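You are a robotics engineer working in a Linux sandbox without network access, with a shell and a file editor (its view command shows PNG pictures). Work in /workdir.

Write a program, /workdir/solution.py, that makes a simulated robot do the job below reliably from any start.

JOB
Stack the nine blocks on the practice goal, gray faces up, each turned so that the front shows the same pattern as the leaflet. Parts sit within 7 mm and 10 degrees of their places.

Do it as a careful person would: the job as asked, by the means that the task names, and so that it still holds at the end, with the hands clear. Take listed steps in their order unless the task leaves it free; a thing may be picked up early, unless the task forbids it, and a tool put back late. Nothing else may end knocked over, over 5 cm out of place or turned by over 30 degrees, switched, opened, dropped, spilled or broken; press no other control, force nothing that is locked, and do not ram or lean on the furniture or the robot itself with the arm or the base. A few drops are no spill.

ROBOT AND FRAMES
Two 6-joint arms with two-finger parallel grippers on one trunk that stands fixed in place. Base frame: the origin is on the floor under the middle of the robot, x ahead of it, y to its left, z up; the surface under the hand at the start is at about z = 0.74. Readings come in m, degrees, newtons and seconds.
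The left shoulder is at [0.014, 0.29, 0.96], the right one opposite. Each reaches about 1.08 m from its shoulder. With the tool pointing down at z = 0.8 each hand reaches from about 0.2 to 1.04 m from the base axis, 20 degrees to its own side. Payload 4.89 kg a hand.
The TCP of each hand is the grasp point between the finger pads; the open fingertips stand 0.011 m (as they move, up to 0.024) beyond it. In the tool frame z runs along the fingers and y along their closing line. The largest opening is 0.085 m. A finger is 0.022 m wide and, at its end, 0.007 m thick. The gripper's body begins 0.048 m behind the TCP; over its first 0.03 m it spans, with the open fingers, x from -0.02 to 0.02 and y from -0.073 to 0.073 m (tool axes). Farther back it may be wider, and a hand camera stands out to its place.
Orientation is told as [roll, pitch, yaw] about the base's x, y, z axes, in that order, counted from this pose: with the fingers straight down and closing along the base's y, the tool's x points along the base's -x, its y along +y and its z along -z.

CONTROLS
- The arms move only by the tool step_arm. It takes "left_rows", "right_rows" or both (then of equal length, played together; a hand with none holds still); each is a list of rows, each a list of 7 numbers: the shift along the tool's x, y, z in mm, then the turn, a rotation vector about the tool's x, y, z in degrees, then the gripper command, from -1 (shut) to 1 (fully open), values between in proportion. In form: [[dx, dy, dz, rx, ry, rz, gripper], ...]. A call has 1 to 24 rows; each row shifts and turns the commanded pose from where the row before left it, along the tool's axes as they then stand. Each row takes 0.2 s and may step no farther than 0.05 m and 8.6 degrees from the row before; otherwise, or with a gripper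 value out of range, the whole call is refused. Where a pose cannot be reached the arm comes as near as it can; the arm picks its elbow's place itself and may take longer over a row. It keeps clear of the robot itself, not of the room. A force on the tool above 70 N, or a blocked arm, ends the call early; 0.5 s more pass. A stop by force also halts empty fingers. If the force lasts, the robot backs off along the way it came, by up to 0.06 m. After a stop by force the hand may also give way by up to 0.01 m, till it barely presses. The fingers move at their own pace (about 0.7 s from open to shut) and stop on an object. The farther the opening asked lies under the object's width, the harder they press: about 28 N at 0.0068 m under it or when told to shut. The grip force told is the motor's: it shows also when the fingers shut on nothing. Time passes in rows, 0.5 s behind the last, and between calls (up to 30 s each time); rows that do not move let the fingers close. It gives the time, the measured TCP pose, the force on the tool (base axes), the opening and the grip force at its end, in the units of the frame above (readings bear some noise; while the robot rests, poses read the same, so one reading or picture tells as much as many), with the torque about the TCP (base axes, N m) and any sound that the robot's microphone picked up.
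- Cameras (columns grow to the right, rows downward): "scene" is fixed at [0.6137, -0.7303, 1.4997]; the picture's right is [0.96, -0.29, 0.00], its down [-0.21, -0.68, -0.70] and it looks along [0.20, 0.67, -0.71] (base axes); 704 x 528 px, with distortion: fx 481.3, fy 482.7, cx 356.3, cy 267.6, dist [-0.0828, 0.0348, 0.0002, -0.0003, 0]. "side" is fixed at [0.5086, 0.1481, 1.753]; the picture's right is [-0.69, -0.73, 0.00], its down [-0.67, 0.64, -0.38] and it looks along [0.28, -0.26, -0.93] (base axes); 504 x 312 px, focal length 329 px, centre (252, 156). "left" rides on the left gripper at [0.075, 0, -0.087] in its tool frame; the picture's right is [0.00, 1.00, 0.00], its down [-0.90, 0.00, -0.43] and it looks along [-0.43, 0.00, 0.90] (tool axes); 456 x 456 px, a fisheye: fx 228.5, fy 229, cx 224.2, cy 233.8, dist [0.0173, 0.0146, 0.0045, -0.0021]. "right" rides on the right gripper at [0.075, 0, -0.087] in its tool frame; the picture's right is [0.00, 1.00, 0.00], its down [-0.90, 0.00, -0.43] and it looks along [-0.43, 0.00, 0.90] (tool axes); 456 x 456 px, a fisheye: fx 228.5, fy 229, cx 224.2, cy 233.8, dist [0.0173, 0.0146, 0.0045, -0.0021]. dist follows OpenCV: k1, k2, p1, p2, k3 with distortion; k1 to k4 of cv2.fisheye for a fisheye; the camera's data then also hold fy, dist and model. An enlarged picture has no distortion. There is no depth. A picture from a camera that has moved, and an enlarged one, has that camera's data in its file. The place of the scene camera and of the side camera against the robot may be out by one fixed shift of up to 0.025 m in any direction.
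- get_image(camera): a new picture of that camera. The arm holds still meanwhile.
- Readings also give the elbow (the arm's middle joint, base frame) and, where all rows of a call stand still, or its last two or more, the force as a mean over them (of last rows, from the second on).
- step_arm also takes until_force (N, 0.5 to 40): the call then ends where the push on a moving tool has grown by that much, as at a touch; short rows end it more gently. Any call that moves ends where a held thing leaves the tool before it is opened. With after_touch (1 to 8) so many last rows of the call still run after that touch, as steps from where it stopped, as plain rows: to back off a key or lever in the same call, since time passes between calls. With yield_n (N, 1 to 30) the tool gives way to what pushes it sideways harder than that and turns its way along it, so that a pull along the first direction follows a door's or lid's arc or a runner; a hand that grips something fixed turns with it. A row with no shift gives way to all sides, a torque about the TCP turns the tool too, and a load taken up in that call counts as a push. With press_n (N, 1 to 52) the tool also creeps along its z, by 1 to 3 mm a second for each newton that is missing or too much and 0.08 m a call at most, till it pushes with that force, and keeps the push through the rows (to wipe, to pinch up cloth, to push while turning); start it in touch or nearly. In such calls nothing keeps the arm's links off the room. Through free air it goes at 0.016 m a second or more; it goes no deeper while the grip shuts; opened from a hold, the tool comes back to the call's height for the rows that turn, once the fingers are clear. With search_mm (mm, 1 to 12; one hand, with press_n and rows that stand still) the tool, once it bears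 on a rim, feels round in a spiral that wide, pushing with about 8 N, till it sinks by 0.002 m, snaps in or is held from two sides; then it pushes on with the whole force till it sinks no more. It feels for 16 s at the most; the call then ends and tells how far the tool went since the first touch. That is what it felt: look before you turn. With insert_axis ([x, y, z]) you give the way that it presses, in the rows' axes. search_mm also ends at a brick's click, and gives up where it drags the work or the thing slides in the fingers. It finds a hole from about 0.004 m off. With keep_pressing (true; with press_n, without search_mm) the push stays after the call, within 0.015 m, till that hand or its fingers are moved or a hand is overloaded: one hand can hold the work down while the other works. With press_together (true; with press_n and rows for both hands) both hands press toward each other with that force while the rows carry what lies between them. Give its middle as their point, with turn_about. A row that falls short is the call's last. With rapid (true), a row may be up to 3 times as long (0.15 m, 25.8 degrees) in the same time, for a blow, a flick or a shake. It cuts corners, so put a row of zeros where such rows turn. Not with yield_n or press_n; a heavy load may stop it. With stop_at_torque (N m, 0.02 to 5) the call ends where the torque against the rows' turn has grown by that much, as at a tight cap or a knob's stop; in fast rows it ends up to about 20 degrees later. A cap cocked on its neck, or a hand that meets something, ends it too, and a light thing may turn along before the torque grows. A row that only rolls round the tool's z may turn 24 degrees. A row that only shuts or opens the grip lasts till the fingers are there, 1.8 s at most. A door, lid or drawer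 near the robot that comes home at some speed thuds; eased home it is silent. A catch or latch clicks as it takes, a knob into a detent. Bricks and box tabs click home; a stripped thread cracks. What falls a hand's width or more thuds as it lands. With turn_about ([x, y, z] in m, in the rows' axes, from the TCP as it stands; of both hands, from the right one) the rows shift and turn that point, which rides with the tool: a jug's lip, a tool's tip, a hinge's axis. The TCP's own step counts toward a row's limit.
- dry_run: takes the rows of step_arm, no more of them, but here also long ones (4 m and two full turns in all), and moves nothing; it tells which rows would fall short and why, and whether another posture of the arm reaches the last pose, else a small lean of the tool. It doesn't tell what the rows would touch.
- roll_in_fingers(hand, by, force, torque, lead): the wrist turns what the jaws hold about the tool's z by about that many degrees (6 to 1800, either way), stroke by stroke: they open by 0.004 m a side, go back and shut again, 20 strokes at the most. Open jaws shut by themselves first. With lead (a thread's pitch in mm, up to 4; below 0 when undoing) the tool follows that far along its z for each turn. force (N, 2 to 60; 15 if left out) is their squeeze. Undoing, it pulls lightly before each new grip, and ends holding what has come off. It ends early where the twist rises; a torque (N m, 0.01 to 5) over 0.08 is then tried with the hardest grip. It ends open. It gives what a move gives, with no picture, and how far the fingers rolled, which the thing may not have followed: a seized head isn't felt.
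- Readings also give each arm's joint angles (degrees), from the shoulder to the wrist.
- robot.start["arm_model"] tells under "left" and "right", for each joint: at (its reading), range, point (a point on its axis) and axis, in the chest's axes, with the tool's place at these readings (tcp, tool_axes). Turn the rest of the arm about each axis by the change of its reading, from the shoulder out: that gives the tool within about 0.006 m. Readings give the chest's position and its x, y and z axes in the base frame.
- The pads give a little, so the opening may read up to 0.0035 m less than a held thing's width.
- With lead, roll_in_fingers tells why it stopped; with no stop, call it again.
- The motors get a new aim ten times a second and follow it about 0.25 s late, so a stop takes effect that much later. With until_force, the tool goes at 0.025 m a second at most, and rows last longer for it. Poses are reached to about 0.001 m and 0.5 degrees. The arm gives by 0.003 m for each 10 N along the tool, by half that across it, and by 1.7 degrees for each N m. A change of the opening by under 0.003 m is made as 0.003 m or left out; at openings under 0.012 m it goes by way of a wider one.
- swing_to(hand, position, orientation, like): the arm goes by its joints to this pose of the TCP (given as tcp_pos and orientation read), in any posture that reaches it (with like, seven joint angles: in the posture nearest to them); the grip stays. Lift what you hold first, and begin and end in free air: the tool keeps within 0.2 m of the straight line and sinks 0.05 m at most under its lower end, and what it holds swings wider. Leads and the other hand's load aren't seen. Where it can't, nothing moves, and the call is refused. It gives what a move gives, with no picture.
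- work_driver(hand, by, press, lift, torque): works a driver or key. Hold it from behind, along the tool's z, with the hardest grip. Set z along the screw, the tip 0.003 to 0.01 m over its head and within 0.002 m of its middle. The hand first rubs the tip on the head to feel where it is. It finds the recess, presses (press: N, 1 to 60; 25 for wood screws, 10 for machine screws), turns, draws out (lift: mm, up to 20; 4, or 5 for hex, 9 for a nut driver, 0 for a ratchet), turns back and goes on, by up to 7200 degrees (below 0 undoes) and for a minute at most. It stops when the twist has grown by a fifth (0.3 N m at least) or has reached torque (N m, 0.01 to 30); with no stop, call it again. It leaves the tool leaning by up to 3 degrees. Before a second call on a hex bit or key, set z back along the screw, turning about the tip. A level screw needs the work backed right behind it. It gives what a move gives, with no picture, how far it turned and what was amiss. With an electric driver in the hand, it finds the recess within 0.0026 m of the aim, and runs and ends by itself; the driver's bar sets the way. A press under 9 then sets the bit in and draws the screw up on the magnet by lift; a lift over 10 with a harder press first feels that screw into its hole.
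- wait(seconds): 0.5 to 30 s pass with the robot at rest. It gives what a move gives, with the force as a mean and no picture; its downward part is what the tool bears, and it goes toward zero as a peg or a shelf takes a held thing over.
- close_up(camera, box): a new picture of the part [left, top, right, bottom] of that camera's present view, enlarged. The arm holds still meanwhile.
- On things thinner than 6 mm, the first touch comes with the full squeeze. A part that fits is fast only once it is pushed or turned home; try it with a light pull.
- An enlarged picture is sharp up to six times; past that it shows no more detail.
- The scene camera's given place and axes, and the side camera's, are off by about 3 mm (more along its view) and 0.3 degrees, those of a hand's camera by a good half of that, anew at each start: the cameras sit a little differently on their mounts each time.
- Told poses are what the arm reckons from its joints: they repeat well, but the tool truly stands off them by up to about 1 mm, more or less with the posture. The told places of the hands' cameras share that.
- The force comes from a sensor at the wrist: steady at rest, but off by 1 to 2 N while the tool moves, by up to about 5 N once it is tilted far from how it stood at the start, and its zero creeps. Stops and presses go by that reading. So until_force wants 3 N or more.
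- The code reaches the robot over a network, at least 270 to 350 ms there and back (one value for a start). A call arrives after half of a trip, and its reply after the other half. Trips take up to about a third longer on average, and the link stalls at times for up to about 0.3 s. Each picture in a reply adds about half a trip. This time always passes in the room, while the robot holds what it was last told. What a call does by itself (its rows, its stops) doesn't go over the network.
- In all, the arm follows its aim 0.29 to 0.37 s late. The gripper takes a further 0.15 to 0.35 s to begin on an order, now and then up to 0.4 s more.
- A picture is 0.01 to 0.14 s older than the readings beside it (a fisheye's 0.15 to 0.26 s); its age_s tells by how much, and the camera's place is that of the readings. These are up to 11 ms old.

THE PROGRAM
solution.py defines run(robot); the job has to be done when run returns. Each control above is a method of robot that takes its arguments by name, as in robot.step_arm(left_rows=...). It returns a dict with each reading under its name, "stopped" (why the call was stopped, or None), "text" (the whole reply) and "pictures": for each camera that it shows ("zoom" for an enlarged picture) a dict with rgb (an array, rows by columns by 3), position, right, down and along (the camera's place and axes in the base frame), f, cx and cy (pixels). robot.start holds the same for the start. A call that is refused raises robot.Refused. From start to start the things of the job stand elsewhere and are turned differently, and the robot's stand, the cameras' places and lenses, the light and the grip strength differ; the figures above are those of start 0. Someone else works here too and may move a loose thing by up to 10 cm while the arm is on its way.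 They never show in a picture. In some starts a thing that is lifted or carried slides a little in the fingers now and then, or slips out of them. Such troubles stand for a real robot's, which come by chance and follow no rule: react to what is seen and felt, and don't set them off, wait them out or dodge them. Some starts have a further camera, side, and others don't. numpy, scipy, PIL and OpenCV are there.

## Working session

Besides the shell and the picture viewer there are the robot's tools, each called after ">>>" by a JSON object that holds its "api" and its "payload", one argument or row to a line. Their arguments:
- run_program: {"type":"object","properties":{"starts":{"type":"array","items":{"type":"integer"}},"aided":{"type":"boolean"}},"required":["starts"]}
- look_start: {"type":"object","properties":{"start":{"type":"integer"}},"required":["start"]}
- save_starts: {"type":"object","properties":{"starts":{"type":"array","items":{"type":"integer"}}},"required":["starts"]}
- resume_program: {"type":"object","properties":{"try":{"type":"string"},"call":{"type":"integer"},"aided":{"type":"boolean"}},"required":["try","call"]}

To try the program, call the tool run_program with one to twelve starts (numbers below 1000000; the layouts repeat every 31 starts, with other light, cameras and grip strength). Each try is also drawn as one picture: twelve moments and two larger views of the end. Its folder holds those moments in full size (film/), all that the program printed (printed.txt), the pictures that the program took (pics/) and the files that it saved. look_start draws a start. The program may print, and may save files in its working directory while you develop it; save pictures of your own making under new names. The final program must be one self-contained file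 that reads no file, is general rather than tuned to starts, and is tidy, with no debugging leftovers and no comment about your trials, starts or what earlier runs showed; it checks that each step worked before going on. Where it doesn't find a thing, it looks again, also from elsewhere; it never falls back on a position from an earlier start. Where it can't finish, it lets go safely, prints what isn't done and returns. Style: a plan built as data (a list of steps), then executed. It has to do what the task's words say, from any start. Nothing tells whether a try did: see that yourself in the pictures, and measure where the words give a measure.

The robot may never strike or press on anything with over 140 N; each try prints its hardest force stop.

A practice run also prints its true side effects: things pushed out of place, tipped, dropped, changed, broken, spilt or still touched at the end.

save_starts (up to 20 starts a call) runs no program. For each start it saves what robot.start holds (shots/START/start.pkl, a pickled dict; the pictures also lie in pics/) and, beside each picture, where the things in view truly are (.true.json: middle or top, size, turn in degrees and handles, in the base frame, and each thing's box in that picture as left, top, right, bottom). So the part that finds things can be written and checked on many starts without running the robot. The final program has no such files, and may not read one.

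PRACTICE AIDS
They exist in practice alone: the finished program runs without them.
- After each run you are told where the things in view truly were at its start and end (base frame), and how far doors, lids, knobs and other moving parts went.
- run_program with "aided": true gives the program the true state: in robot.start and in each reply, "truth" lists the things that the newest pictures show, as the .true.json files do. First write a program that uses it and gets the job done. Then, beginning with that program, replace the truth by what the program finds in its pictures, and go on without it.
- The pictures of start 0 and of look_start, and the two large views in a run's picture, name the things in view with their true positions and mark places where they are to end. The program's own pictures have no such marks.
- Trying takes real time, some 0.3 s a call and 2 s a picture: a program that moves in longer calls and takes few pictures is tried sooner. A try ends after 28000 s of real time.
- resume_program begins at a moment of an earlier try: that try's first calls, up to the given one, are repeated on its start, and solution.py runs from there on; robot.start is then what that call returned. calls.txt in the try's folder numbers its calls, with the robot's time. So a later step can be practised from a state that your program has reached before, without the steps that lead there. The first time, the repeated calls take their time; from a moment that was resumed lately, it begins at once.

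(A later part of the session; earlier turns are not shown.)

```bash
cd /workdir && ls && wc -l src/*.py && cat build.sh && cat src/a_head.py src/c_world.py
```

```text
build.sh
cam.py
data.py
ed.py
explore3.py
mont.py
off.py
pics
pm.py
pv.py
replay.py
runs
short.sh
shots
sol.py
solution.py
src
start0
t1.py
t10.py
t11.py
t12.py
t13.py
t14.py
t15.py
t16.py
t17.py
t2.py
t3.py
t4.py
t5.py
t6.py
t7.py
t8.py
t9.py
v
  173 src/a_head.py
  439 src/b_vision.py
  179 src/c_world.py
  221 src/d_arm.py
  301 src/e_job.py
   22 src/y_inject.py
   78 src/z_debug.py
 1413 total
cd /workdir; cat src/[a-e]_*.py > sol.py
if [ "$1" = final ]; then cp sol.py solution.py; else cat sol.py src/z_debug.py $1 > solution.py; fi
python3 -c "import solution"
"""Stack the nine practice blocks on the goal so that their fronts show the leaflet's pattern.

The hand cameras find the goal, the leaflet and the blocks, and every picture updates a model of
the table. PLAN lists the steps of the job; each step acts on that model and checks its result.
Poses are 4 x 4 matrices in the base frame; lengths are in metres and angles in degrees.
"""
import functools
import itertools
from collections import namedtuple

import cv2
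import numpy as np
from scipy.optimize import least_squares
from scipy.spatial.transform import Rotation

# ------------------------------------------------------------------ the things of the job

TABLE_Z = 0.74
WORK_AREA = (0.45, 1.25, -0.80, 0.80)           # x from, x to, y from, y to
EDGE = 0.0508
HALF = EDGE / 2
GOAL_SIZE = np.array([0.109, 0.248, 0.030])     # front to back, along the row, height
GOAL_Z = TABLE_Z + GOAL_SIZE[2]
GOAL_PITCH = 0.0528                             # of the squares drawn on the goal
RESTING_HEIGHTS = np.r_[TABLE_Z + EDGE * np.arange(2), GOAL_Z + EDGE * np.arange(4)] + HALF
LEAFLET_SIZE = (0.42, 0.297)
LEAFLET_LEAN = 27.0

# A block's sides, counter-clockwise from its x axis, named by the corner that the triangle fills.
SIDES = ("lower left", "upper left", "lower right", "upper right")
COLOURS = ("black", "pink")
PAINT_INSET = {"gray": 0.0006, "black": 0.0034, "pink": 0.0016}
GRAY_OVERLAP = 0.001                            # the gray paint runs this far down the rounded edges

# The leaflet's stack. `across` counts block widths from the middle to the viewer's right.
Slot = namedtuple("Slot", "level across colour front")
STACK = [
    Slot(0, -0.5, "black", "lower left"),
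    Slot(0, 0.5, "black", "lower right"),
    Slot(0, -1.5, "black", "lower right"),
    Slot(0, 1.5, "black", "lower left"),
    Slot(1, -0.5, "pink", "upper right"),
    Slot(1, 0.5, "pink", "upper left"),
    Slot(2, -0.5, "pink", "lower right"),
    Slot(2, 0.5, "pink", "lower left"),
    Slot(3, 0.0, "black", "upper left"),
]

HANDS = {"left": 1, "right": -1}                # the sign of y on each hand's own side
FULL_OPENING, PICK_OPENING, SHUT = 0.085, 0.070, 0.0


class CannotFinish(Exception):
    """The job cannot be taken any further."""


# ------------------------------------------------------------------ geometry

def shift(x=0.0, y=0.0, z=0.0):
    pose = np.eye(4)
    pose[:3, 3] = x, y, z
    return pose


def turn(x=0.0, y=0.0, z=0.0):
    """The turn with this rotation vector."""
    pose = np.eye(4)
    pose[:3, :3] = cv2.Rodrigues(np.radians([x, y, z]))[0]
    return pose


def placed(rotation, position):
    pose = rotation.copy()
    pose[:3, 3] = position
    return pose


def at_height(pose, z):
    return placed(pose, (*pose[:2, 3], z))


def apply(pose, points):
    return points @ pose[:3, :3].T + pose[:3, 3]


def local(pose, points):
    return (points - pose[:3, 3]) @ pose[:3, :3]


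def unit(vectors):
    return vectors / (np.linalg.norm(vectors, axis=-1, keepdims=True) + 1e-12)


def wrap(angle):
    return (angle + 180.0) % 360.0 - 180.0


def yaw_of(pose):
    return np.degrees(np.arctan2(pose[1, 0], pose[0, 0]))


def distance(a, b):
    return np.linalg.norm(a[:3, 3] - b[:3, 3])


def turn_between(a, b):
    """The rotation vector, in a's axes, that turns a into b."""
    return Rotation.from_matrix(a[:3, :3].T @ b[:3, :3]).as_rotvec(degrees=True)


def angle_between(a, b):
    return np.degrees(np.arccos(np.clip((np.sum(a[:3, :3] * b[:3, :3]) - 1) / 2, -1, 1)))


def near(a, b, most_shift, most_turn):
    return distance(a, b) < most_shift and angle_between(a, b) < most_turn


def swing(source, target):
    """The shortest turn that takes one direction into another."""
    axis = np.cross(source, target)
    return turn(*unit(axis) * np.degrees(np.arctan2(np.linalg.norm(axis), np.dot(source, target))))


def levelled(pose):
    """The cube's pose with its most upward face made level."""
    column = np.argmax(np.abs(pose[2, :3]))
    upward = pose[:3, column] * np.sign(pose[2, column])
    return placed(swing(upward, UP) @ pose, pose[:3, 3])


def box_distance(box, points):
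    beyond = np.abs(local(box.pose, points)) - box.half
    return np.linalg.norm(np.maximum(beyond, 0), axis=-1) + np.minimum(beyond.max(axis=-1), 0)


def box_hides(box, eye, points):
    """Which of the points lie behind the box as seen from the eye."""
    origin = local(box.pose, eye)
    ray = local(box.pose, points) - origin + 1e-12
    near, far = (-box.half - origin) / ray, (box.half - origin) / ray
    enters, leaves = np.minimum(near, far).max(axis=-1), np.maximum(near, far).min(axis=-1)
    return (enters < leaves) & (enters < 1) & (leaves > 0)


Box = namedtuple("Box", "pose half")
UP = np.array([0.0, 0.0, 1.0])
TOOL_DOWN = turn(y=180)
CUBE_POINTS = HALF * np.array(list(itertools.product((-1, -1 / 3, 1 / 3, 1), repeat=3)))
inverse = np.linalg.inv


def leaning_tool(lean, yaw):
    """The tool pointing down and, by this lean, forward; then turned about the vertical."""
    return turn(z=yaw) @ turn(y=-lean) @ TOOL_DOWN


@functools.cache
def gripper_spheres(opening):
    """The gripper with its camera, as rows of (x, y, z, radius) in the tool frame."""
    pad = 500 * opening
    tip = np.interp(opening, [0, 0.03, 0.051, 0.068, 0.085], [24, 24, 22, 18, 11])
    spheres = [(0, 0, -68, 20), (-42, 0, -100, 24), (82, 0, -100, 22), (55, 0, -113, 10)]
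    spheres += [(0, 0, z, 42) for z in (-128, -160, -195)]
    for side in (-1, 1):
        spheres += [(0, side * 20, -72, 20), (0, side * 35, -88, 14)]
        for x in (-1, 1):
            spheres += [(11 * x, side * y, -55, 8) for y in (5, 15)]
            spheres += [(5 * x, side * (pad + 6.5), z, 6.5) for z in np.linspace(tip - 5, tip - 34, 5)]
            spheres += list(np.linspace((11 * x, side * (pad + 9), tip - 45, 9), (11 * x, side * 13, -77, 9), 7))
            spheres += list(np.linspace((6 * x, side * (pad + 25), tip - 51, 9), (6 * x, side * 64, -84, 9), 6))
    return np.array(spheres) / 1000


# ------------------------------------------------------------------ the model of the table

FLIP = turn(z=-90) @ turn(x=180)        # turned over like this, a block looks the same
GOOD_FIT, FAIR_FIT, NO_FIT = 0.7, 0.55, 0.35
PLACE_TOLERANCE = (0.0045, 6.0)         # stricter than the job asks, to allow for the cameras


class Block:
    def __init__(self, pose, colour):
        self.put(pose)
        self.votes = np.zeros((len(COLOURS), 4))
        self.votes[COLOURS.index(colour), 0] = 0.1
        self.last_view = None           # the newest picture that showed it there
        self.doubts = 0                 # how many since then should have shown it, and did not

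    @property
    def colour(self):
        return COLOURS[np.argmax(self.votes[:, 0])]

    @property
    def certain(self):
        second, first = np.sort(self.votes, axis=None)[-2:]
        return first - second > 5

    @property
    def box(self):
        return Box(self.pose, np.full(3, HALF))

    @property
    def leaning(self):
        return angle_between(self.pose, levelled(self.pose)) > 3

    def put(self, pose):
        self.pose = pose @ FLIP if pose[2, 2] < -0.7 else pose
        self.seen_from = np.inf         # the range of the picture that last gave the pose

    def confirm(self, views, boxes):
        """Note that these pictures show the block, and let them vote on its colour and pattern."""
        self.last_view, self.doubts = views[0], 0
        self.votes += pattern_votes(views, self.pose, boxes)
        self.votes = np.maximum(self.votes - self.votes.max(), -20)
        quarter = np.argmax(self.votes.max(axis=0))
        self.votes, self.pose = np.roll(self.votes, -quarter, axis=1), self.pose @ turn(z=90 * quarter)


class World:
    def __init__(self):
        self.goal = self.leaflet = None
        self.blocks = []                # all but one that is being carried
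        self.views = []                 # the latest pictures
        self.leads = []                 # points at which a missing block may be
        self.failed_picks = []          # tool poses at which a block could not be taken
        self.bare_table = np.zeros(plane(TABLE_Z).shape[:2], bool)

    @property
    def plate(self):
        return Box(self.goal @ shift(z=-GOAL_SIZE[2] / 2), GOAL_SIZE / 2)

    def boxes(self, *left_out):
        fixed = ([] if self.goal is None else [self.plate]) + ([self.leaflet] if self.leaflet else [])
        return fixed + [block.box for block in self.blocks if block not in left_out]

    def slot_pose(self, slot):
        return (self.goal @ shift(0, -slot.across * GOAL_PITCH, (slot.level + 0.5) * EDGE)
                @ turn(z=180 - 90 * SIDES.index(slot.front)))

    def block_in(self, slot):
        """The block that fills this slot as the leaflet asks, or None."""
        pose = self.slot_pose(slot)
        return next((block for block in self.blocks
                     if block.colour == slot.colour and near(block.pose, pose, *PLACE_TOLERANCE)), None)

    def load_on(self, block):
        """The blocks that rest on this one."""
        return [other for other in self.blocks
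                if other.pose[2, 3] > block.pose[2, 3] + HALF and box_distance(block.box, other.pose[:3, 3]) < 0.033]

    def in_the_way(self, block):
        """Whether the block is on the goal, or so near that it hinders building."""
        return np.all(np.abs(local(self.goal, block.pose[:3, 3])[:2]) < GOAL_SIZE[:2] / 2 + 0.022)

    def takes(self, pose):
        """Whether a block at this pose has room, and something to rest on."""
        return has_room(pose, self.boxes()) and is_borne(pose, self.boxes())

    def kept_apart(self, pose, gap):
        """A block's pose, shifted along the row to leave up to this gap to the blocks at its level."""
        beside = [block.box for block in self.blocks if abs(block.pose[2, 3] - pose[2, 3]) < HALF]

        def room(offset):
            cube = apply(pose, CUBE_POINTS) + offset * self.goal[:3, 1]
            return min([gap] + [box_distance(box, cube).min() for box in beside]) - 0.5 * abs(offset)

        return shift(*max(np.linspace(-0.016, 0.016, 129), key=room) * self.goal[:3, 1]) @ pose

    def free_spots(self):
        """Places on the table, well in from its edge, where a block can be put down and taken up again."""
        table = cv2.morphologyEx(np.uint8(self.bare_table), cv2.MORPH_CLOSE, np.ones((9, 9)))
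        table[box_distance(self.plate, plane(GOAL_Z)) < 0.02] = 1
        spots = plane(TABLE_Z + HALF)[::8, ::8][cv2.blur(np.float32(table), (81, 81))[::8, ::8] > 0.9]
        for box in self.boxes():
            spots = spots[box_distance(box, spots) > 0.065]
        chosen = []
        for spot in sorted(spots, key=lambda p: np.linalg.norm(p - apply(self.goal, np.array([-0.1, 0, 0])))):
            if len(chosen) < 14 and all(np.linalg.norm(spot - other) > 0.07 for other in chosen):
                chosen.append(spot)
        return chosen

    def update(self, view, carried=()):
        """Check the known blocks against a picture, and look in it for any that are missing."""
        wood, shown = from_above(view, view.share[..., WOOD].copy(), TABLE_Z)
        self.bare_table |= shown & (wood > 0.5)
        for block in sorted(self.blocks, key=lambda b: distance(b.pose, view.pose)):
            self._recheck(block, view, self.boxes(block) + list(carried))
        if carried:
            return
        doubted = [block for block in self.blocks if block.doubts]
        if doubted or len(self.blocks) < len(STACK):
            self._discover(view, doubted)
        for block in sorted(doubted, key=lambda b: -b.pose[2, 3]):
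            if not has_room(block.pose, self.boxes(block)) or (block.doubts > 1 and not self.load_on(block)):
                self.lose(block)
        self.views = self.views[-7:] + [view]

    def lose(self, block):
        self.blocks.remove(block)
        self.leads.append(block.pose[:3, 3])

    @staticmethod
    def _recheck(block, view, boxes):
        """Near, steep views measure a block anew; others only tell whether it has moved."""
        away = distance(block.pose, view.pose)
        skin = exposed(view, block.pose, BORDERS[block.colour], boxes)
        if away > 0.5 or len(skin.points) < 27:
            return
        steep = view.eye[2] - block.pose[2, 3] > 0.55 * away and np.sum(skin.normals[:, 2] > 0.6) >= 27
        pose, colour = likeliest([view], block.pose, boxes, bias=np.maximum(block.votes, -4))
        fit = fit_block([view], pose, colour, boxes, NUDGED)
        if (steep and not block.leaning) or fit.quality < FAIR_FIT:
            wide = fit_block([view], pose, colour, boxes, FREE if block.leaning else RESTING)
            if wide.quality > max(GOOD_FIT, fit.quality + (-0.02 if steep else 0.3)):
                fit = wide
        moved = not near(fit.pose, pose, 0.0045, 4.5)
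        if fit.quality > (GOOD_FIT if moved else FAIR_FIT):
            if moved or (steep and fit.quality > GOOD_FIT and away < 1.25 * block.seen_from):
                block.pose, block.seen_from = fit.pose @ inverse(pose) @ block.pose, away
            block.confirm([view], boxes)
        elif fit.quality < NO_FIT and away < 0.4 and len(agreement(view, pose, colour, boxes)) >= 11:
            block.doubts += 1

    def _discover(self, view, doubted):
        """Add the blocks that are new in this picture, if an earlier one from elsewhere shows them too."""
        boxes = self.boxes(*doubted)
        fits = [*upright_blocks(view, boxes, self.boxes()), *fallen_blocks(view, boxes)]
        for fit in sorted(fits, key=lambda f: -f.quality):
            boxes = self.boxes(*doubted)
            if fit.quality > FAIR_FIT and has_room(fit.pose, boxes) and in_plain_view(view, fit, boxes):
                if block := self._cross_check(view, fit, boxes):
                    self.blocks.append(block)
                elif fit.quality > GOOD_FIT and fit.pose[0, 3] > WORK_AREA[0]:
                    self.leads.append(fit.pose[:3, 3])

    def _cross_check(self, view, fit, boxes):
        """The block of this fit, measured from two sides, or None."""
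        middle, pairs = fit.pose[:3, 3], []
        for other in self.views:
            if unit(view.eye - middle) @ unit(other.eye - middle) < 0.96 and in_plain_view(other, fit, boxes):
                views = [view, other]
                rough = fit_block(views, *likeliest(views, fit.pose, boxes), boxes, FREE, slack=0.012)
                pairs.append((fit_block(views, *likeliest(views, rough.pose, boxes), boxes, FREE), views))
        fit, views = max(pairs, key=lambda pair: pair[0].quality, default=(None, None))
        if not pairs or fit.quality < 0.6 or not has_room(fit.pose, boxes):
            return None
        level = at_height(levelled(fit.pose), min(RESTING_HEIGHTS, key=lambda z: abs(z - fit.pose[2, 3])))
        resting = fit_block(views, level, fit.colour, boxes, RESTING)
        block = Block(resting.pose if resting.quality > 0.85 * fit.quality else fit.pose, fit.colour)
        block.confirm(views, boxes)
        return block
```

```bash
cd /workdir && cat src/d_arm.py
```

```text
# ------------------------------------------------------------------ the arms

ROW_SHIFT, ROW_TURN, ROWS_PER_CALL = 0.04, 8.0, 24
TRAVEL_GAP = 0.012
SAG = 0.04                              # a block may slide this far down in the fingers


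class Arm:
    """One arm: where it reaches, what it would touch, and its moves."""

    def __init__(self, robot, hand):
        self.robot, self.hand, self.side = robot, hand, HANDS[hand]
        model = robot.start["arm_model"][hand]
        joints, axes = np.array(model["point"]), np.array(model["axis"])
        self.shoulder = joints[0] + robot.start["chest position"]
        upper, fore = (np.linalg.norm(np.cross(joints[b] - joints[a], axes[1])) for a, b in ((1, 3), (3, 4)))
        self.span = upper + fore - 0.008                # short of a straight elbow
        self.offset = (joints[6] - joints[0]) @ axes[1]
        self.wrist_length = abs((joints[6] - joints[5]) @ axes[5])
        self.tool_length = abs((np.array(model["tcp"]) - joints[5]) @ axes[6])
        self.roll_limit = model["range"][6][1] - 5
        self.mount = np.eye(4)                          # the camera's true pose in its told one
        self.reading = robot.start
        self.aim = self.tool

    @property
    def tool(self):
        pose = shift(*self.reading[self.hand + "_tcp_pos"])
        pose[:3, :3] = Rotation.from_euler("xyz", self.reading[self.hand + "_orientation"], degrees=True).as_matrix()
        return pose @ TOOL_DOWN

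    @property
    def opening(self):
        return self.reading[self.hand + "_width"]

    @property
    def holds(self):
        return abs(self.opening - EDGE) < 0.005 and "left the tool" not in (self.reading.get("stopped") or "")

    @property
    def rest(self):
        return shift(0.55, 0.47 * self.side, TABLE_Z + 0.26) @ TOOL_DOWN

    def _wrist(self, position, axis):
        """The outer and inner wrist joints, and the level axis about which the elbow bends."""
        outer = position - self.tool_length * axis
        x, y, _ = outer - self.shoulder
        heading = np.arctan2(y, x) - np.arcsin(np.clip(self.offset / np.hypot(x, y), -1, 1))
        hinge = np.array([-np.sin(heading), np.cos(heading), 0])
        return outer, outer - self.wrist_length * unit(np.cross(axis, hinge)), hinge

    def roll(self, tool):
        """The angle of the last joint."""
        outer, inner, _ = self._wrist(tool[:3, 3], tool[:3, 2])
        return np.degrees(np.arctan2(tool[:3, 1] @ (inner - outer), tool[:3, 0] @ (inner - outer)))

    def _tool_with(self, position, axis, roll):
        outer, inner, _ = self._wrist(position, axis)
        x = unit(inner - outer)
        pose = np.eye(4)
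        pose[:3] = np.column_stack([x, np.cross(axis, x), axis, position])
        return pose @ turn(z=-roll)

    def spare_reach(self, tool):
        _, inner, hinge = self._wrist(tool[:3, 3], tool[:3, 2])
        return self.span - np.linalg.norm(inner - self.offset * hinge - self.shoulder)

    def within_reach(self, tool):
        """The pose, drawn toward the shoulder as far as is needed to reach it."""
        while self.spare_reach(tool) < 0.002:
            tool = shift(*0.01 * unit((self.shoulder - tool[:3, 3])[:2])) @ tool
        return tool

    def clearance(self, tool, opening, boxes, grasp=None):
        """The least gap between the arm, with a block if a grasp is given, and the table or the boxes."""
        spheres = gripper_spheres(round(opening, 3))
        outer, inner, hinge = self._wrist(tool[:3, 3], tool[:3, 2])
        links = np.vstack([outer, inner, np.linspace(inner - self.offset * hinge, self.shoulder, 14)[:6]])
        points, radii = np.vstack([apply(tool, spheres[:, :3]), links]), np.r_[spheres[:, 3], [0.07] * len(links)]
        if grasp is not None:
            cube = apply(tool @ inverse(grasp), CUBE_POINTS)
            points, radii = np.vstack([points, cube, cube - SAG * UP]), np.r_[radii, np.zeros(2 * len(cube))]
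        return min(np.min(gap - radii) for gap in [points[:, 2] - TABLE_Z] + [box_distance(b, points) for b in boxes])

    def line(self, start, end, step=ROW_SHIFT):
        """Poses, one for each row, along a straight line on which the last joint stays in its range."""
        a, b = (np.r_[pose[:3, 3], pose[:3, 2], self.roll(pose)] for pose in (start, end))
        for count in itertools.count(int(max(distance(start, end) / step, angle_between(start, end) / ROW_TURN)) + 1):
            poses = [self._tool_with(v[:3], unit(v[3:6]), v[6]) for v in np.linspace(a, b, count + 1)]
            if max(map(angle_between, poses, poses[1:])) < ROW_TURN:
                return poses[1:]

    def path(self, corners):
        """Straight lines through these poses, with a pause at each."""
        poses = [self.aim]
        for corner in corners:
            if not near(poses[-1], corner, 0.0002, 0.1):
                poses += self.line(poses[-1], corner) + [corner]
        return poses[1:]

    def clear_height(self, tool, opening, boxes, grasp=None):
        """The least height, from its own upward, at which the tool is well clear of everything."""
        return next(z for z in itertools.count(tool[2, 3], 0.02) if z > TABLE_Z + 0.36
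                    or self.clearance(self.within_reach(at_height(tool, z)), opening, boxes, grasp) > TRAVEL_GAP)

    def route(self, end, opening, boxes, grasp=None):
        """The corners of a way that rises as far as it must, goes over to the pose and then down."""
        height = self.aim[2, 3] if grasp is not None else max(self.aim[2, 3], end[2, 3])
        track = [self.aim] + self.line(self.aim, at_height(end, self.aim[2, 3]), 0.02)
        corners = [at_height(self.aim, height)]
        for before, pose in zip(track[:1] + track, track):
            lower, height = height, self.clear_height(at_height(pose, height), opening, boxes, grasp)
            if height > lower:
                corners += [at_height(before, lower), at_height(before, height)]
            if self.spare_reach(at_height(pose, height)) < -0.004:
                corners.append(at_height(pose, height))
        return [self.within_reach(pose) for pose in corners + [at_height(end, height)]] + [end]

    def follow(self, poses, opening, **options):
        """Move through the poses. Tells whether the tool got to the last one."""
        command = float(np.clip(2 * opening / FULL_OPENING - 1, -1, 1))
        for first in range(0, len(poses), ROWS_PER_CALL):
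            part = poses[first:first + ROWS_PER_CALL]
            rows = [[*map(float, 1000 * local(a, b[:3, 3])), *map(float, turn_between(a, b)), command]
                    for a, b in zip([self.aim] + part, part)]
            self.reading = self.robot.step_arm(**{self.hand + "_rows": np.round(rows, 4).tolist()}, **options)
            tool, aim = self.tool, part[-1]
            if self.reading["stopped"] or not near(tool, aim, 0.004, 2):
                self.aim = tool
                return False
            self.aim = aim @ shift(*0.25 * local(aim, tool[:3, 3])) @ turn(*0.25 * turn_between(aim, tool))
        return True

    def grip(self, opening):
        self.follow([self.aim], opening)


# ------------------------------------------------------------------ choosing moves

HOVER = 0.064                           # lifts a block, or the fingers, clear of its neighbours

# Tool poses in a block's frame: any two opposite faces, from any side in steps of 15 degrees.
GRASPS = np.array([closing @ turn(y=angle) @ shift(z=-0.005)
                   for closing in (turn(), turn(z=90), turn(z=180), turn(z=-90), turn(x=90), turn(x=-90))
                   for angle in range(0, 360, 15)])
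CUBE_TURNS = [placed(grasp, (0, 0, 0)) for grasp in GRASPS[::6]]

Move = namedtuple("Move", "block arm grasp target")


def access_cost(arm, tool, boxes, spare=0.004):
    """How awkward it is to lower the hand to this pose and leave again; infinite if it can't be done."""
    reach = min(arm.spare_reach(tool), arm.spare_reach(shift(z=HOVER) @ tool))
    roll = abs(arm.roll(tool))
    if reach < spare or roll > arm.roll_limit - 1000 * spare or tool[1, 3] * arm.side < -0.22:
        return np.inf
    gap = min(arm.clearance(shift(z=rise) @ tool, PICK_OPENING, boxes) for rise in (0, HOVER / 2, HOVER))
    if gap < spare / 2:
        return np.inf
    lean = np.degrees(np.arccos(np.clip(-tool[2, 2], -1, 1)))
    return (lean / 30) ** 2 + 0.5 * (roll / 180) ** 2 + max(0, 1 - gap / 0.008) * 3 + max(0, 1 - reach / 0.015)


def grasp_costs(arms, poses, boxes, most_lean):
    """The cost of each arm and grasp (columns) on a block at each of the poses (rows)."""
    costs, known = np.full((len(poses), len(arms), len(GRASPS)), np.inf), {}
    for row, pose in enumerate(poses):
        tools = pose @ GRASPS
        for index in np.flatnonzero(-tools[:, 2, 2] > np.cos(np.radians(most_lean))):
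            key = np.rint(tools[index] * 1000).astype(int).tobytes()
            if key not in known:
                known[key] = [access_cost(arm, tools[index], boxes) for arm in arms]
            costs[row, :, index] = known[key]
    return costs.reshape(len(poses), len(arms) * len(GRASPS))


def pick_costs(world, arms, block):
    """The cost of each arm and grasp on a block where it lies, higher for grasps that have failed."""
    failures = [sum(near(tool, failed, 0.015, 8) for failed in world.failed_picks) for tool in block.pose @ GRASPS]
    return grasp_costs(arms, [block.pose], world.boxes(block), 50) + 2 * np.tile(failures, len(arms))


def table_poses(world):
    """All the ways to lay a block on the table's free spots."""
    return [shift(*spot) @ turn(z=yaw) @ way for spot in world.free_spots() for yaw in (0, 45) for way in CUBE_TURNS]


def choose_move(world, arms, blocks, target=None):
    """The first move of the easiest way to get one of the blocks to the target, or None.

    A block is set down on the table in between where it has to change hands, be gripped anew or
    be rolled gray side up. Without a target, any free spot on the table will do.
    """
    if not blocks:
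        return None
    picks = np.vstack([pick_costs(world, arms, block) for block in blocks])

    def best_move(targets, onward):
        ways = np.array([[distance(block.pose, pose) for pose in targets] for block in blocks])
        total = picks[:, None] + onward[None] + ways.reshape(len(blocks), -1, 1)
        if not np.isfinite(total).any():
            return None
        block, place, grip = np.unravel_index(np.argmin(total), total.shape)
        return Move(blocks[block], arms[grip // len(GRASPS)], GRASPS[grip % len(GRASPS)], targets[place])

    boxes = world.boxes(blocks[0] if len(blocks) == 1 else None)
    if target is not None:
        onward = grasp_costs(arms, [target, target @ FLIP], boxes, 35)
        if move := best_move([target, target @ FLIP], onward):
            return move
    stops = table_poses(world)
    at_stops = grasp_costs(arms, stops, boxes, 50)
    if target is None or not stops:
        return best_move(stops, at_stops)
    for _ in range(3):
        onward = at_stops + (at_stops + onward.min(axis=0)).min(axis=1, keepdims=True)
        if move := best_move(stops, onward):
            return move
    return None
```

```bash
cd /workdir && cat src/e_job.py
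```

```text
# ------------------------------------------------------------------ the job

TOUCH_FORCE = 5.0
MOVES_PER_STEP = 24

# Where a hand looks over its side of the table: x, y outward, height, forward lean, turn outward.
LOOKOUTS = [(0.74, 0.28, 0.24, 15, 0), (0.70, 0.08, 0.24, 15, 0), (0.88, 0.22, 0.24, 10, -60),
            (0.80, 0.42, 0.24, 15, 40), (0.62, 0.25, 0.18, 30, -20)]


class Job:
    def __init__(self, robot):
        self.robot = robot
        self.arms = [Arm(robot, hand) for hand in HANDS]
        self.world = World()
        self.first_views = []
        self.carried = None             # the Move under way, while its block is in the hand

    # ---- looking and travelling

    def picture(self, arm):
        picture = self.robot.get_image(camera=arm.hand)["pictures"][arm.hand]
        view = View(picture, arm.hand, arm.tool, arm.opening)
        view.pose = view.told_pose @ arm.mount
        return view

    def look(self, arm):
        view = self.picture(arm)
        self.world.update(view)
        return view

    def travel(self, arm, end, opening):
        """Go to a pose by a way that is clear. Tells whether the tool got there."""
        other = next(other for other in self.arms if other is not arm)
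        if min(end[1, 3] * arm.side, other.aim[1, 3] * other.side) < 0.25 and not self.park(other):
            return False
        grasp = self.carried.grasp if self.carried else None
        return arm.follow(arm.path(arm.route(end, max(opening, arm.opening), self.world.boxes(), grasp)), opening)

    def park(self, arm):
        if distance(arm.aim, arm.rest) > 0.01:
            arm.follow(arm.path(arm.route(arm.rest, FULL_OPENING, self.world.boxes())), PICK_OPENING)
        return distance(arm.aim, arm.rest) < 0.05

    def take_viewpoint(self, arm, pose):
        """Go to the pose, or as near above it as there is room."""
        height = arm.clear_height(pose, FULL_OPENING, self.world.boxes())
        return self.travel(arm, arm.within_reach(at_height(pose, height)), FULL_OPENING)

    def nearer_arm(self, point):
        return max(self.arms, key=lambda arm: arm.side * point[1])

    def lookouts(self):
        for (x, y, height, lean, outward), arm in itertools.product(LOOKOUTS, self.arms):
            yield arm, shift(x, y * arm.side, TABLE_Z + height) @ leaning_tool(lean, outward * arm.side)

    def viewpoints(self):
        """The lookouts, and before each of them two views of the latest lead, if there is one."""
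        world = self.world
        for lookout, middle_yaw in zip(self.lookouts(), itertools.cycle((0, 60, -60, 30, -30))):
            if world.leads:
                point = world.leads[-1]
                world.leads = [lead for lead in world.leads if np.linalg.norm(lead - point) > 0.06]
                for yaw in (middle_yaw - 45, middle_yaw + 45):
                    yield self.nearer_arm(point), shift(*point) @ leaning_tool(10, yaw) @ shift(z=-0.16)
            yield lookout

    def search(self):
        """Look from place after place until all the blocks and their patterns are known."""
        for arm, pose in self.viewpoints():
            if sum(block.certain for block in self.world.blocks) >= len(STACK):
                break
            if self.take_viewpoint(arm, pose):
                self.look(arm)
        self.world.leads = []

    # ---- moving one block

    def pick(self, move):
        """Take the block up. Gives up, leaving it where it is, unless it lies as the move expects."""
        block, arm, grasp, _ = move
        if not self.travel(arm, shift(z=HOVER) @ block.pose @ grasp, PICK_OPENING):
            self.look(arm)
            return False
        if not self.still_there(arm, block, 0.012, 12):
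            return False
        tool = block.pose @ grasp
        above = shift(z=HOVER) @ tool
        if not np.isfinite(access_cost(arm, tool, self.world.boxes(block), spare=0)):
            return False
        descent = arm.path([shift(z=0.048) @ tool]) + arm.line(shift(z=0.048) @ tool, tool, 0.005)
        lowered = arm.follow(descent, PICK_OPENING, until_force=TOUCH_FORCE)
        retry = any(distance(tool, failed) < 0.015 for failed in self.world.failed_picks)
        if lowered and (retry or self.still_there(arm, block, 0.005, 8)):     # the hand's shade can hide a block
            arm.grip(SHUT)
            if arm.holds:
                self.world.blocks.remove(block)
                self.carried = move._replace(grasp=inverse(block.pose) @ arm.tool)
                arm.follow(arm.line(arm.aim, above, 0.02), SHUT)
                return True
            arm.grip(PICK_OPENING)
        arm.follow(arm.path([above]), PICK_OPENING)
        self.look(arm)
        return False

    def still_there(self, arm, block, most_shift, most_turn):
        pose, colour = block.pose, block.colour
        if self.look(arm) is not block.last_view and block in self.world.blocks:
            self.world.lose(block)
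        return block in self.world.blocks and block.colour == colour and near(pose, block.pose, most_shift, most_turn)

    def measure_grasp(self):
        """See how the block now sits between the fingers, and check the things round it."""
        block, arm, grasp, _ = self.carried
        view = self.picture(arm)
        in_tool = inverse(grasp)
        column = np.argmax(np.abs(in_tool[1, :3]))
        squared = swing(in_tool[:3, column] * np.sign(in_tool[1, column]), (0, 1, 0)) @ in_tool
        in_tool = placed(squared, in_tool[:3, 3] * (1, 0, 1))
        pose = fit_held_block(view, view.tool @ in_tool, block.colour, self.world.boxes())
        self.carried = self.carried._replace(grasp=inverse(pose) @ view.tool)
        self.world.update(view, [Box(pose, np.full(3, HALF + 0.002))])

    def set_down(self, target):
        """Carry the block to the target, lower it until it touches, and let go."""
        block, arm, grasp, _ = self.carried
        above = shift(z=HOVER) @ self.world.kept_apart(target, TRAVEL_GAP + 0.003) @ grasp
        if not arm.holds or not self.travel(arm, above, SHUT):
            return False
        for gap in (0.006, 0.001):
            if not arm.holds:
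                return False
            self.measure_grasp()
            tool = self.world.kept_apart(target, gap) @ self.carried.grasp
            if not self.world.takes(target) or np.isinf(access_cost(arm, tool, self.world.boxes(), spare=-0.004)):
                return False
            corners = [at_height(tool, arm.aim[2, 3]), shift(z=0.012) @ tool]
            if not arm.follow(arm.path(corners), SHUT, until_force=TOUCH_FORCE):
                return False
        lowering = arm.line(arm.aim, shift(z=-0.012) @ tool, 0.002)
        if arm.follow(lowering, SHUT, until_force=TOUCH_FORCE - 1) or not arm.holds:
            return False
        block.put(placed(target, (*(arm.tool @ inverse(self.carried.grasp))[:2, 3], target[2, 3])))
        self.world.blocks.append(block)
        self.let_go(arm)
        return True

    def let_go(self, arm):
        self.carried = None
        for _ in range(3):
            arm.grip(PICK_OPENING)
            if arm.opening > PICK_OPENING - 0.005:
                break
        arm.follow(arm.line(arm.aim, shift(z=HOVER) @ arm.aim, 0.02), PICK_OPENING)

    def set_aside(self):
        """Put the carried block on the nearest spot of the table that suits the way it is held."""
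        _, arm, grasp, _ = self.carried
        boxes = self.world.boxes()
        costs = [(access_cost(arm, pose @ grasp, boxes) + distance(pose, arm.aim), pose)
                 for pose in table_poses(self.world) if (pose @ grasp)[2, 2] < -0.7]
        cost, pose = min(costs, key=lambda entry: entry[0], default=(np.inf, None))
        return np.isfinite(cost) and self.set_down(pose)

    def transfer(self, move):
        """Make the move, and bring the model in line with whatever came of it."""
        planned = move.block.pose @ move.grasp
        if not self.pick(move):
            self.world.failed_picks.append(planned)
            return
        arm = move.arm
        for attempt in range(5):
            if self.set_down(move.target) if attempt < 2 else self.set_aside():
                self.still_there(arm, move.block, 0.01, 10)
                return
            if not arm.holds:
                print(f"A {move.block.colour} block slipped out of the {arm.hand} hand.")
                self.carried = None
                self.world.leads.append(np.r_[arm.aim[:2, 3], TABLE_Z + EDGE])
                self.robot.wait(seconds=1.0)
                arm.follow(arm.path([arm.within_reach(shift(z=HOVER) @ arm.aim)]), PICK_OPENING)
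                self.look(arm)
                return
            rise = np.clip((move.target @ move.grasp)[2, 3] + HOVER - arm.aim[2, 3], 0, HOVER)
            arm.follow(arm.path([shift(z=rise) @ arm.aim]), SHUT)
        raise CannotFinish("a block could not be set down")

    def next_move(self, slots):
        """The move that brings these slots nearer to being filled, or None once they are."""
        world = self.world
        settled = [block for block in map(world.block_in, STACK) if block]
        loose = [block for block in world.blocks if block not in settled]
        strays = [block for block in loose if world.in_the_way(block)]
        for block in strays:
            strays += [upper for upper in world.load_on(block) if upper not in strays]
        wanted = next((slot for slot in slots if not world.block_in(slot)), None)
        if not wanted and not strays:
            return None
        fitting = [block for block in strays or loose if wanted and block.certain and block.colour == wanted.colour]
        crowding = [block for block in loose if any(0 < distance(block.pose, b.pose) < 0.1 for b in strays or fitting)]
        options = [(fitting, world.slot_pose(wanted))] if fitting and len(strays) < 2 else []
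        options += [(strays, None), (crowding, None)]
        if strays or (fitting and len(settled) > STACK.index(wanted)):
            options.append((settled[-1:], None))
        for blocks, target in options:
            if move := choose_move(world, self.arms, [block for block in blocks if not world.load_on(block)], target):
                return move
        raise CannotFinish("the block that has to be moved next can't be found or reached")

    # ---- the steps of the plan

    def survey(self):
        """Find the goal and the leaflet."""
        for arm, pose in self.lookouts():
            if self.take_viewpoint(arm, pose):
                self.first_views.append(self.picture(arm))
            if len(self.first_views) >= len(self.arms):
                self.world.goal, self.world.leaflet = find_goal(self.first_views), find_leaflet(self.first_views)
                if self.world.goal is not None and self.world.leaflet:
                    return
        if self.world.goal is None:
            raise CannotFinish("the practice goal was not found")

    def calibrate(self):
        """Look at the goal with each hand turned both ways, to fix its place and the cameras' mounts."""
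        world, views = self.world, self.first_views
        for arm, (outward, yaw) in itertools.product(self.arms, ((0.05, -90), (0.10, 90))):
            pose = world.goal @ shift(-0.02, outward * arm.side, 0.12) @ leaning_tool(0, yaw * arm.side)
            if self.take_viewpoint(arm, pose):
                views.append(self.picture(arm))
        world.goal, mounts, met = fit_goal(views, world.goal, [])
        for arm in self.arms:
            if sum(count > 40 for count, view in zip(met, views) if view.hand == arm.hand) < 2:
                raise CannotFinish(f"the {arm.hand} camera does not show the goal's squares")
            arm.mount = mounts[arm.hand]
        for view in views:
            view.pose = view.told_pose @ mounts[view.hand]
            world.update(view)

    def fill(self, slot):
        """Move blocks until this slot, and every one before it, is seen to be filled rightly."""
        for _ in range(MOVES_PER_STEP):
            self.search()
            move = self.next_move(STACK[:STACK.index(slot) + 1])
            if move is None:
                return
            self.transfer(move)
        raise CannotFinish("a block would not come to rest in its place")

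    def inspect(self):
        """Compare the stack's front with the leaflet's pattern, and mend what differs."""
        world = self.world
        arm = self.nearer_arm(world.goal[:3, 3])
        views = []
        for outward in (0.0, 0.03, -0.03, 0.015, -0.015):
            pose = world.goal @ shift(-0.14, outward * arm.side, 0.16) @ leaning_tool(42, 0)
            if self.take_viewpoint(arm, pose):
                views.append(self.look(arm))
            self.fill(STACK[-1])
            if all(world.block_in(slot).last_view in views for slot in STACK):
                return
        raise CannotFinish("the stack's front could not be confirmed")

    def withdraw(self):
        """Put down whatever is held, and take both hands clear."""
        if self.carried and not self.set_aside():
            arm = self.carried.arm
            lowest = placed(arm.aim, np.r_[arm.aim[:2, 3], TABLE_Z + HALF])
            arm.follow(arm.line(arm.aim, lowest), SHUT, until_force=TOUCH_FORCE)
            self.let_go(arm)
        if not all([self.park(arm) for arm in self.arms]):
            raise CannotFinish("a hand did not get back to its resting place")


Step = namedtuple("Step", "title action arguments")
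PLAN = [
    Step("find the goal and the leaflet", Job.survey, ()),
    Step("measure the goal and find the blocks", Job.calibrate, ()),
    *(Step(f"row {slot.level + 1}, place {slot.across:+.1f}: {slot.colour} triangle {slot.front}", Job.fill, (slot,))
      for slot in STACK),
    Step("check the front against the leaflet's pattern", Job.inspect, ()),
    Step("take the hands clear", Job.withdraw, ()),
]


def run(robot):
    job = Job(robot)
    for index, step in enumerate(PLAN):
        try:
            step.action(job, *step.arguments)
        except (CannotFinish, robot.Refused) as reason:
            print(f"Stopped: {reason}.")
            for left_over in PLAN[index:-1]:
                print(f"Not done: {left_over.title}")
            try:
                job.withdraw()
            except (CannotFinish, robot.Refused) as reason:
                print(f"Not done: {PLAN[-1].title} ({reason})")
            return
        print(f"Done: {step.title}")
```

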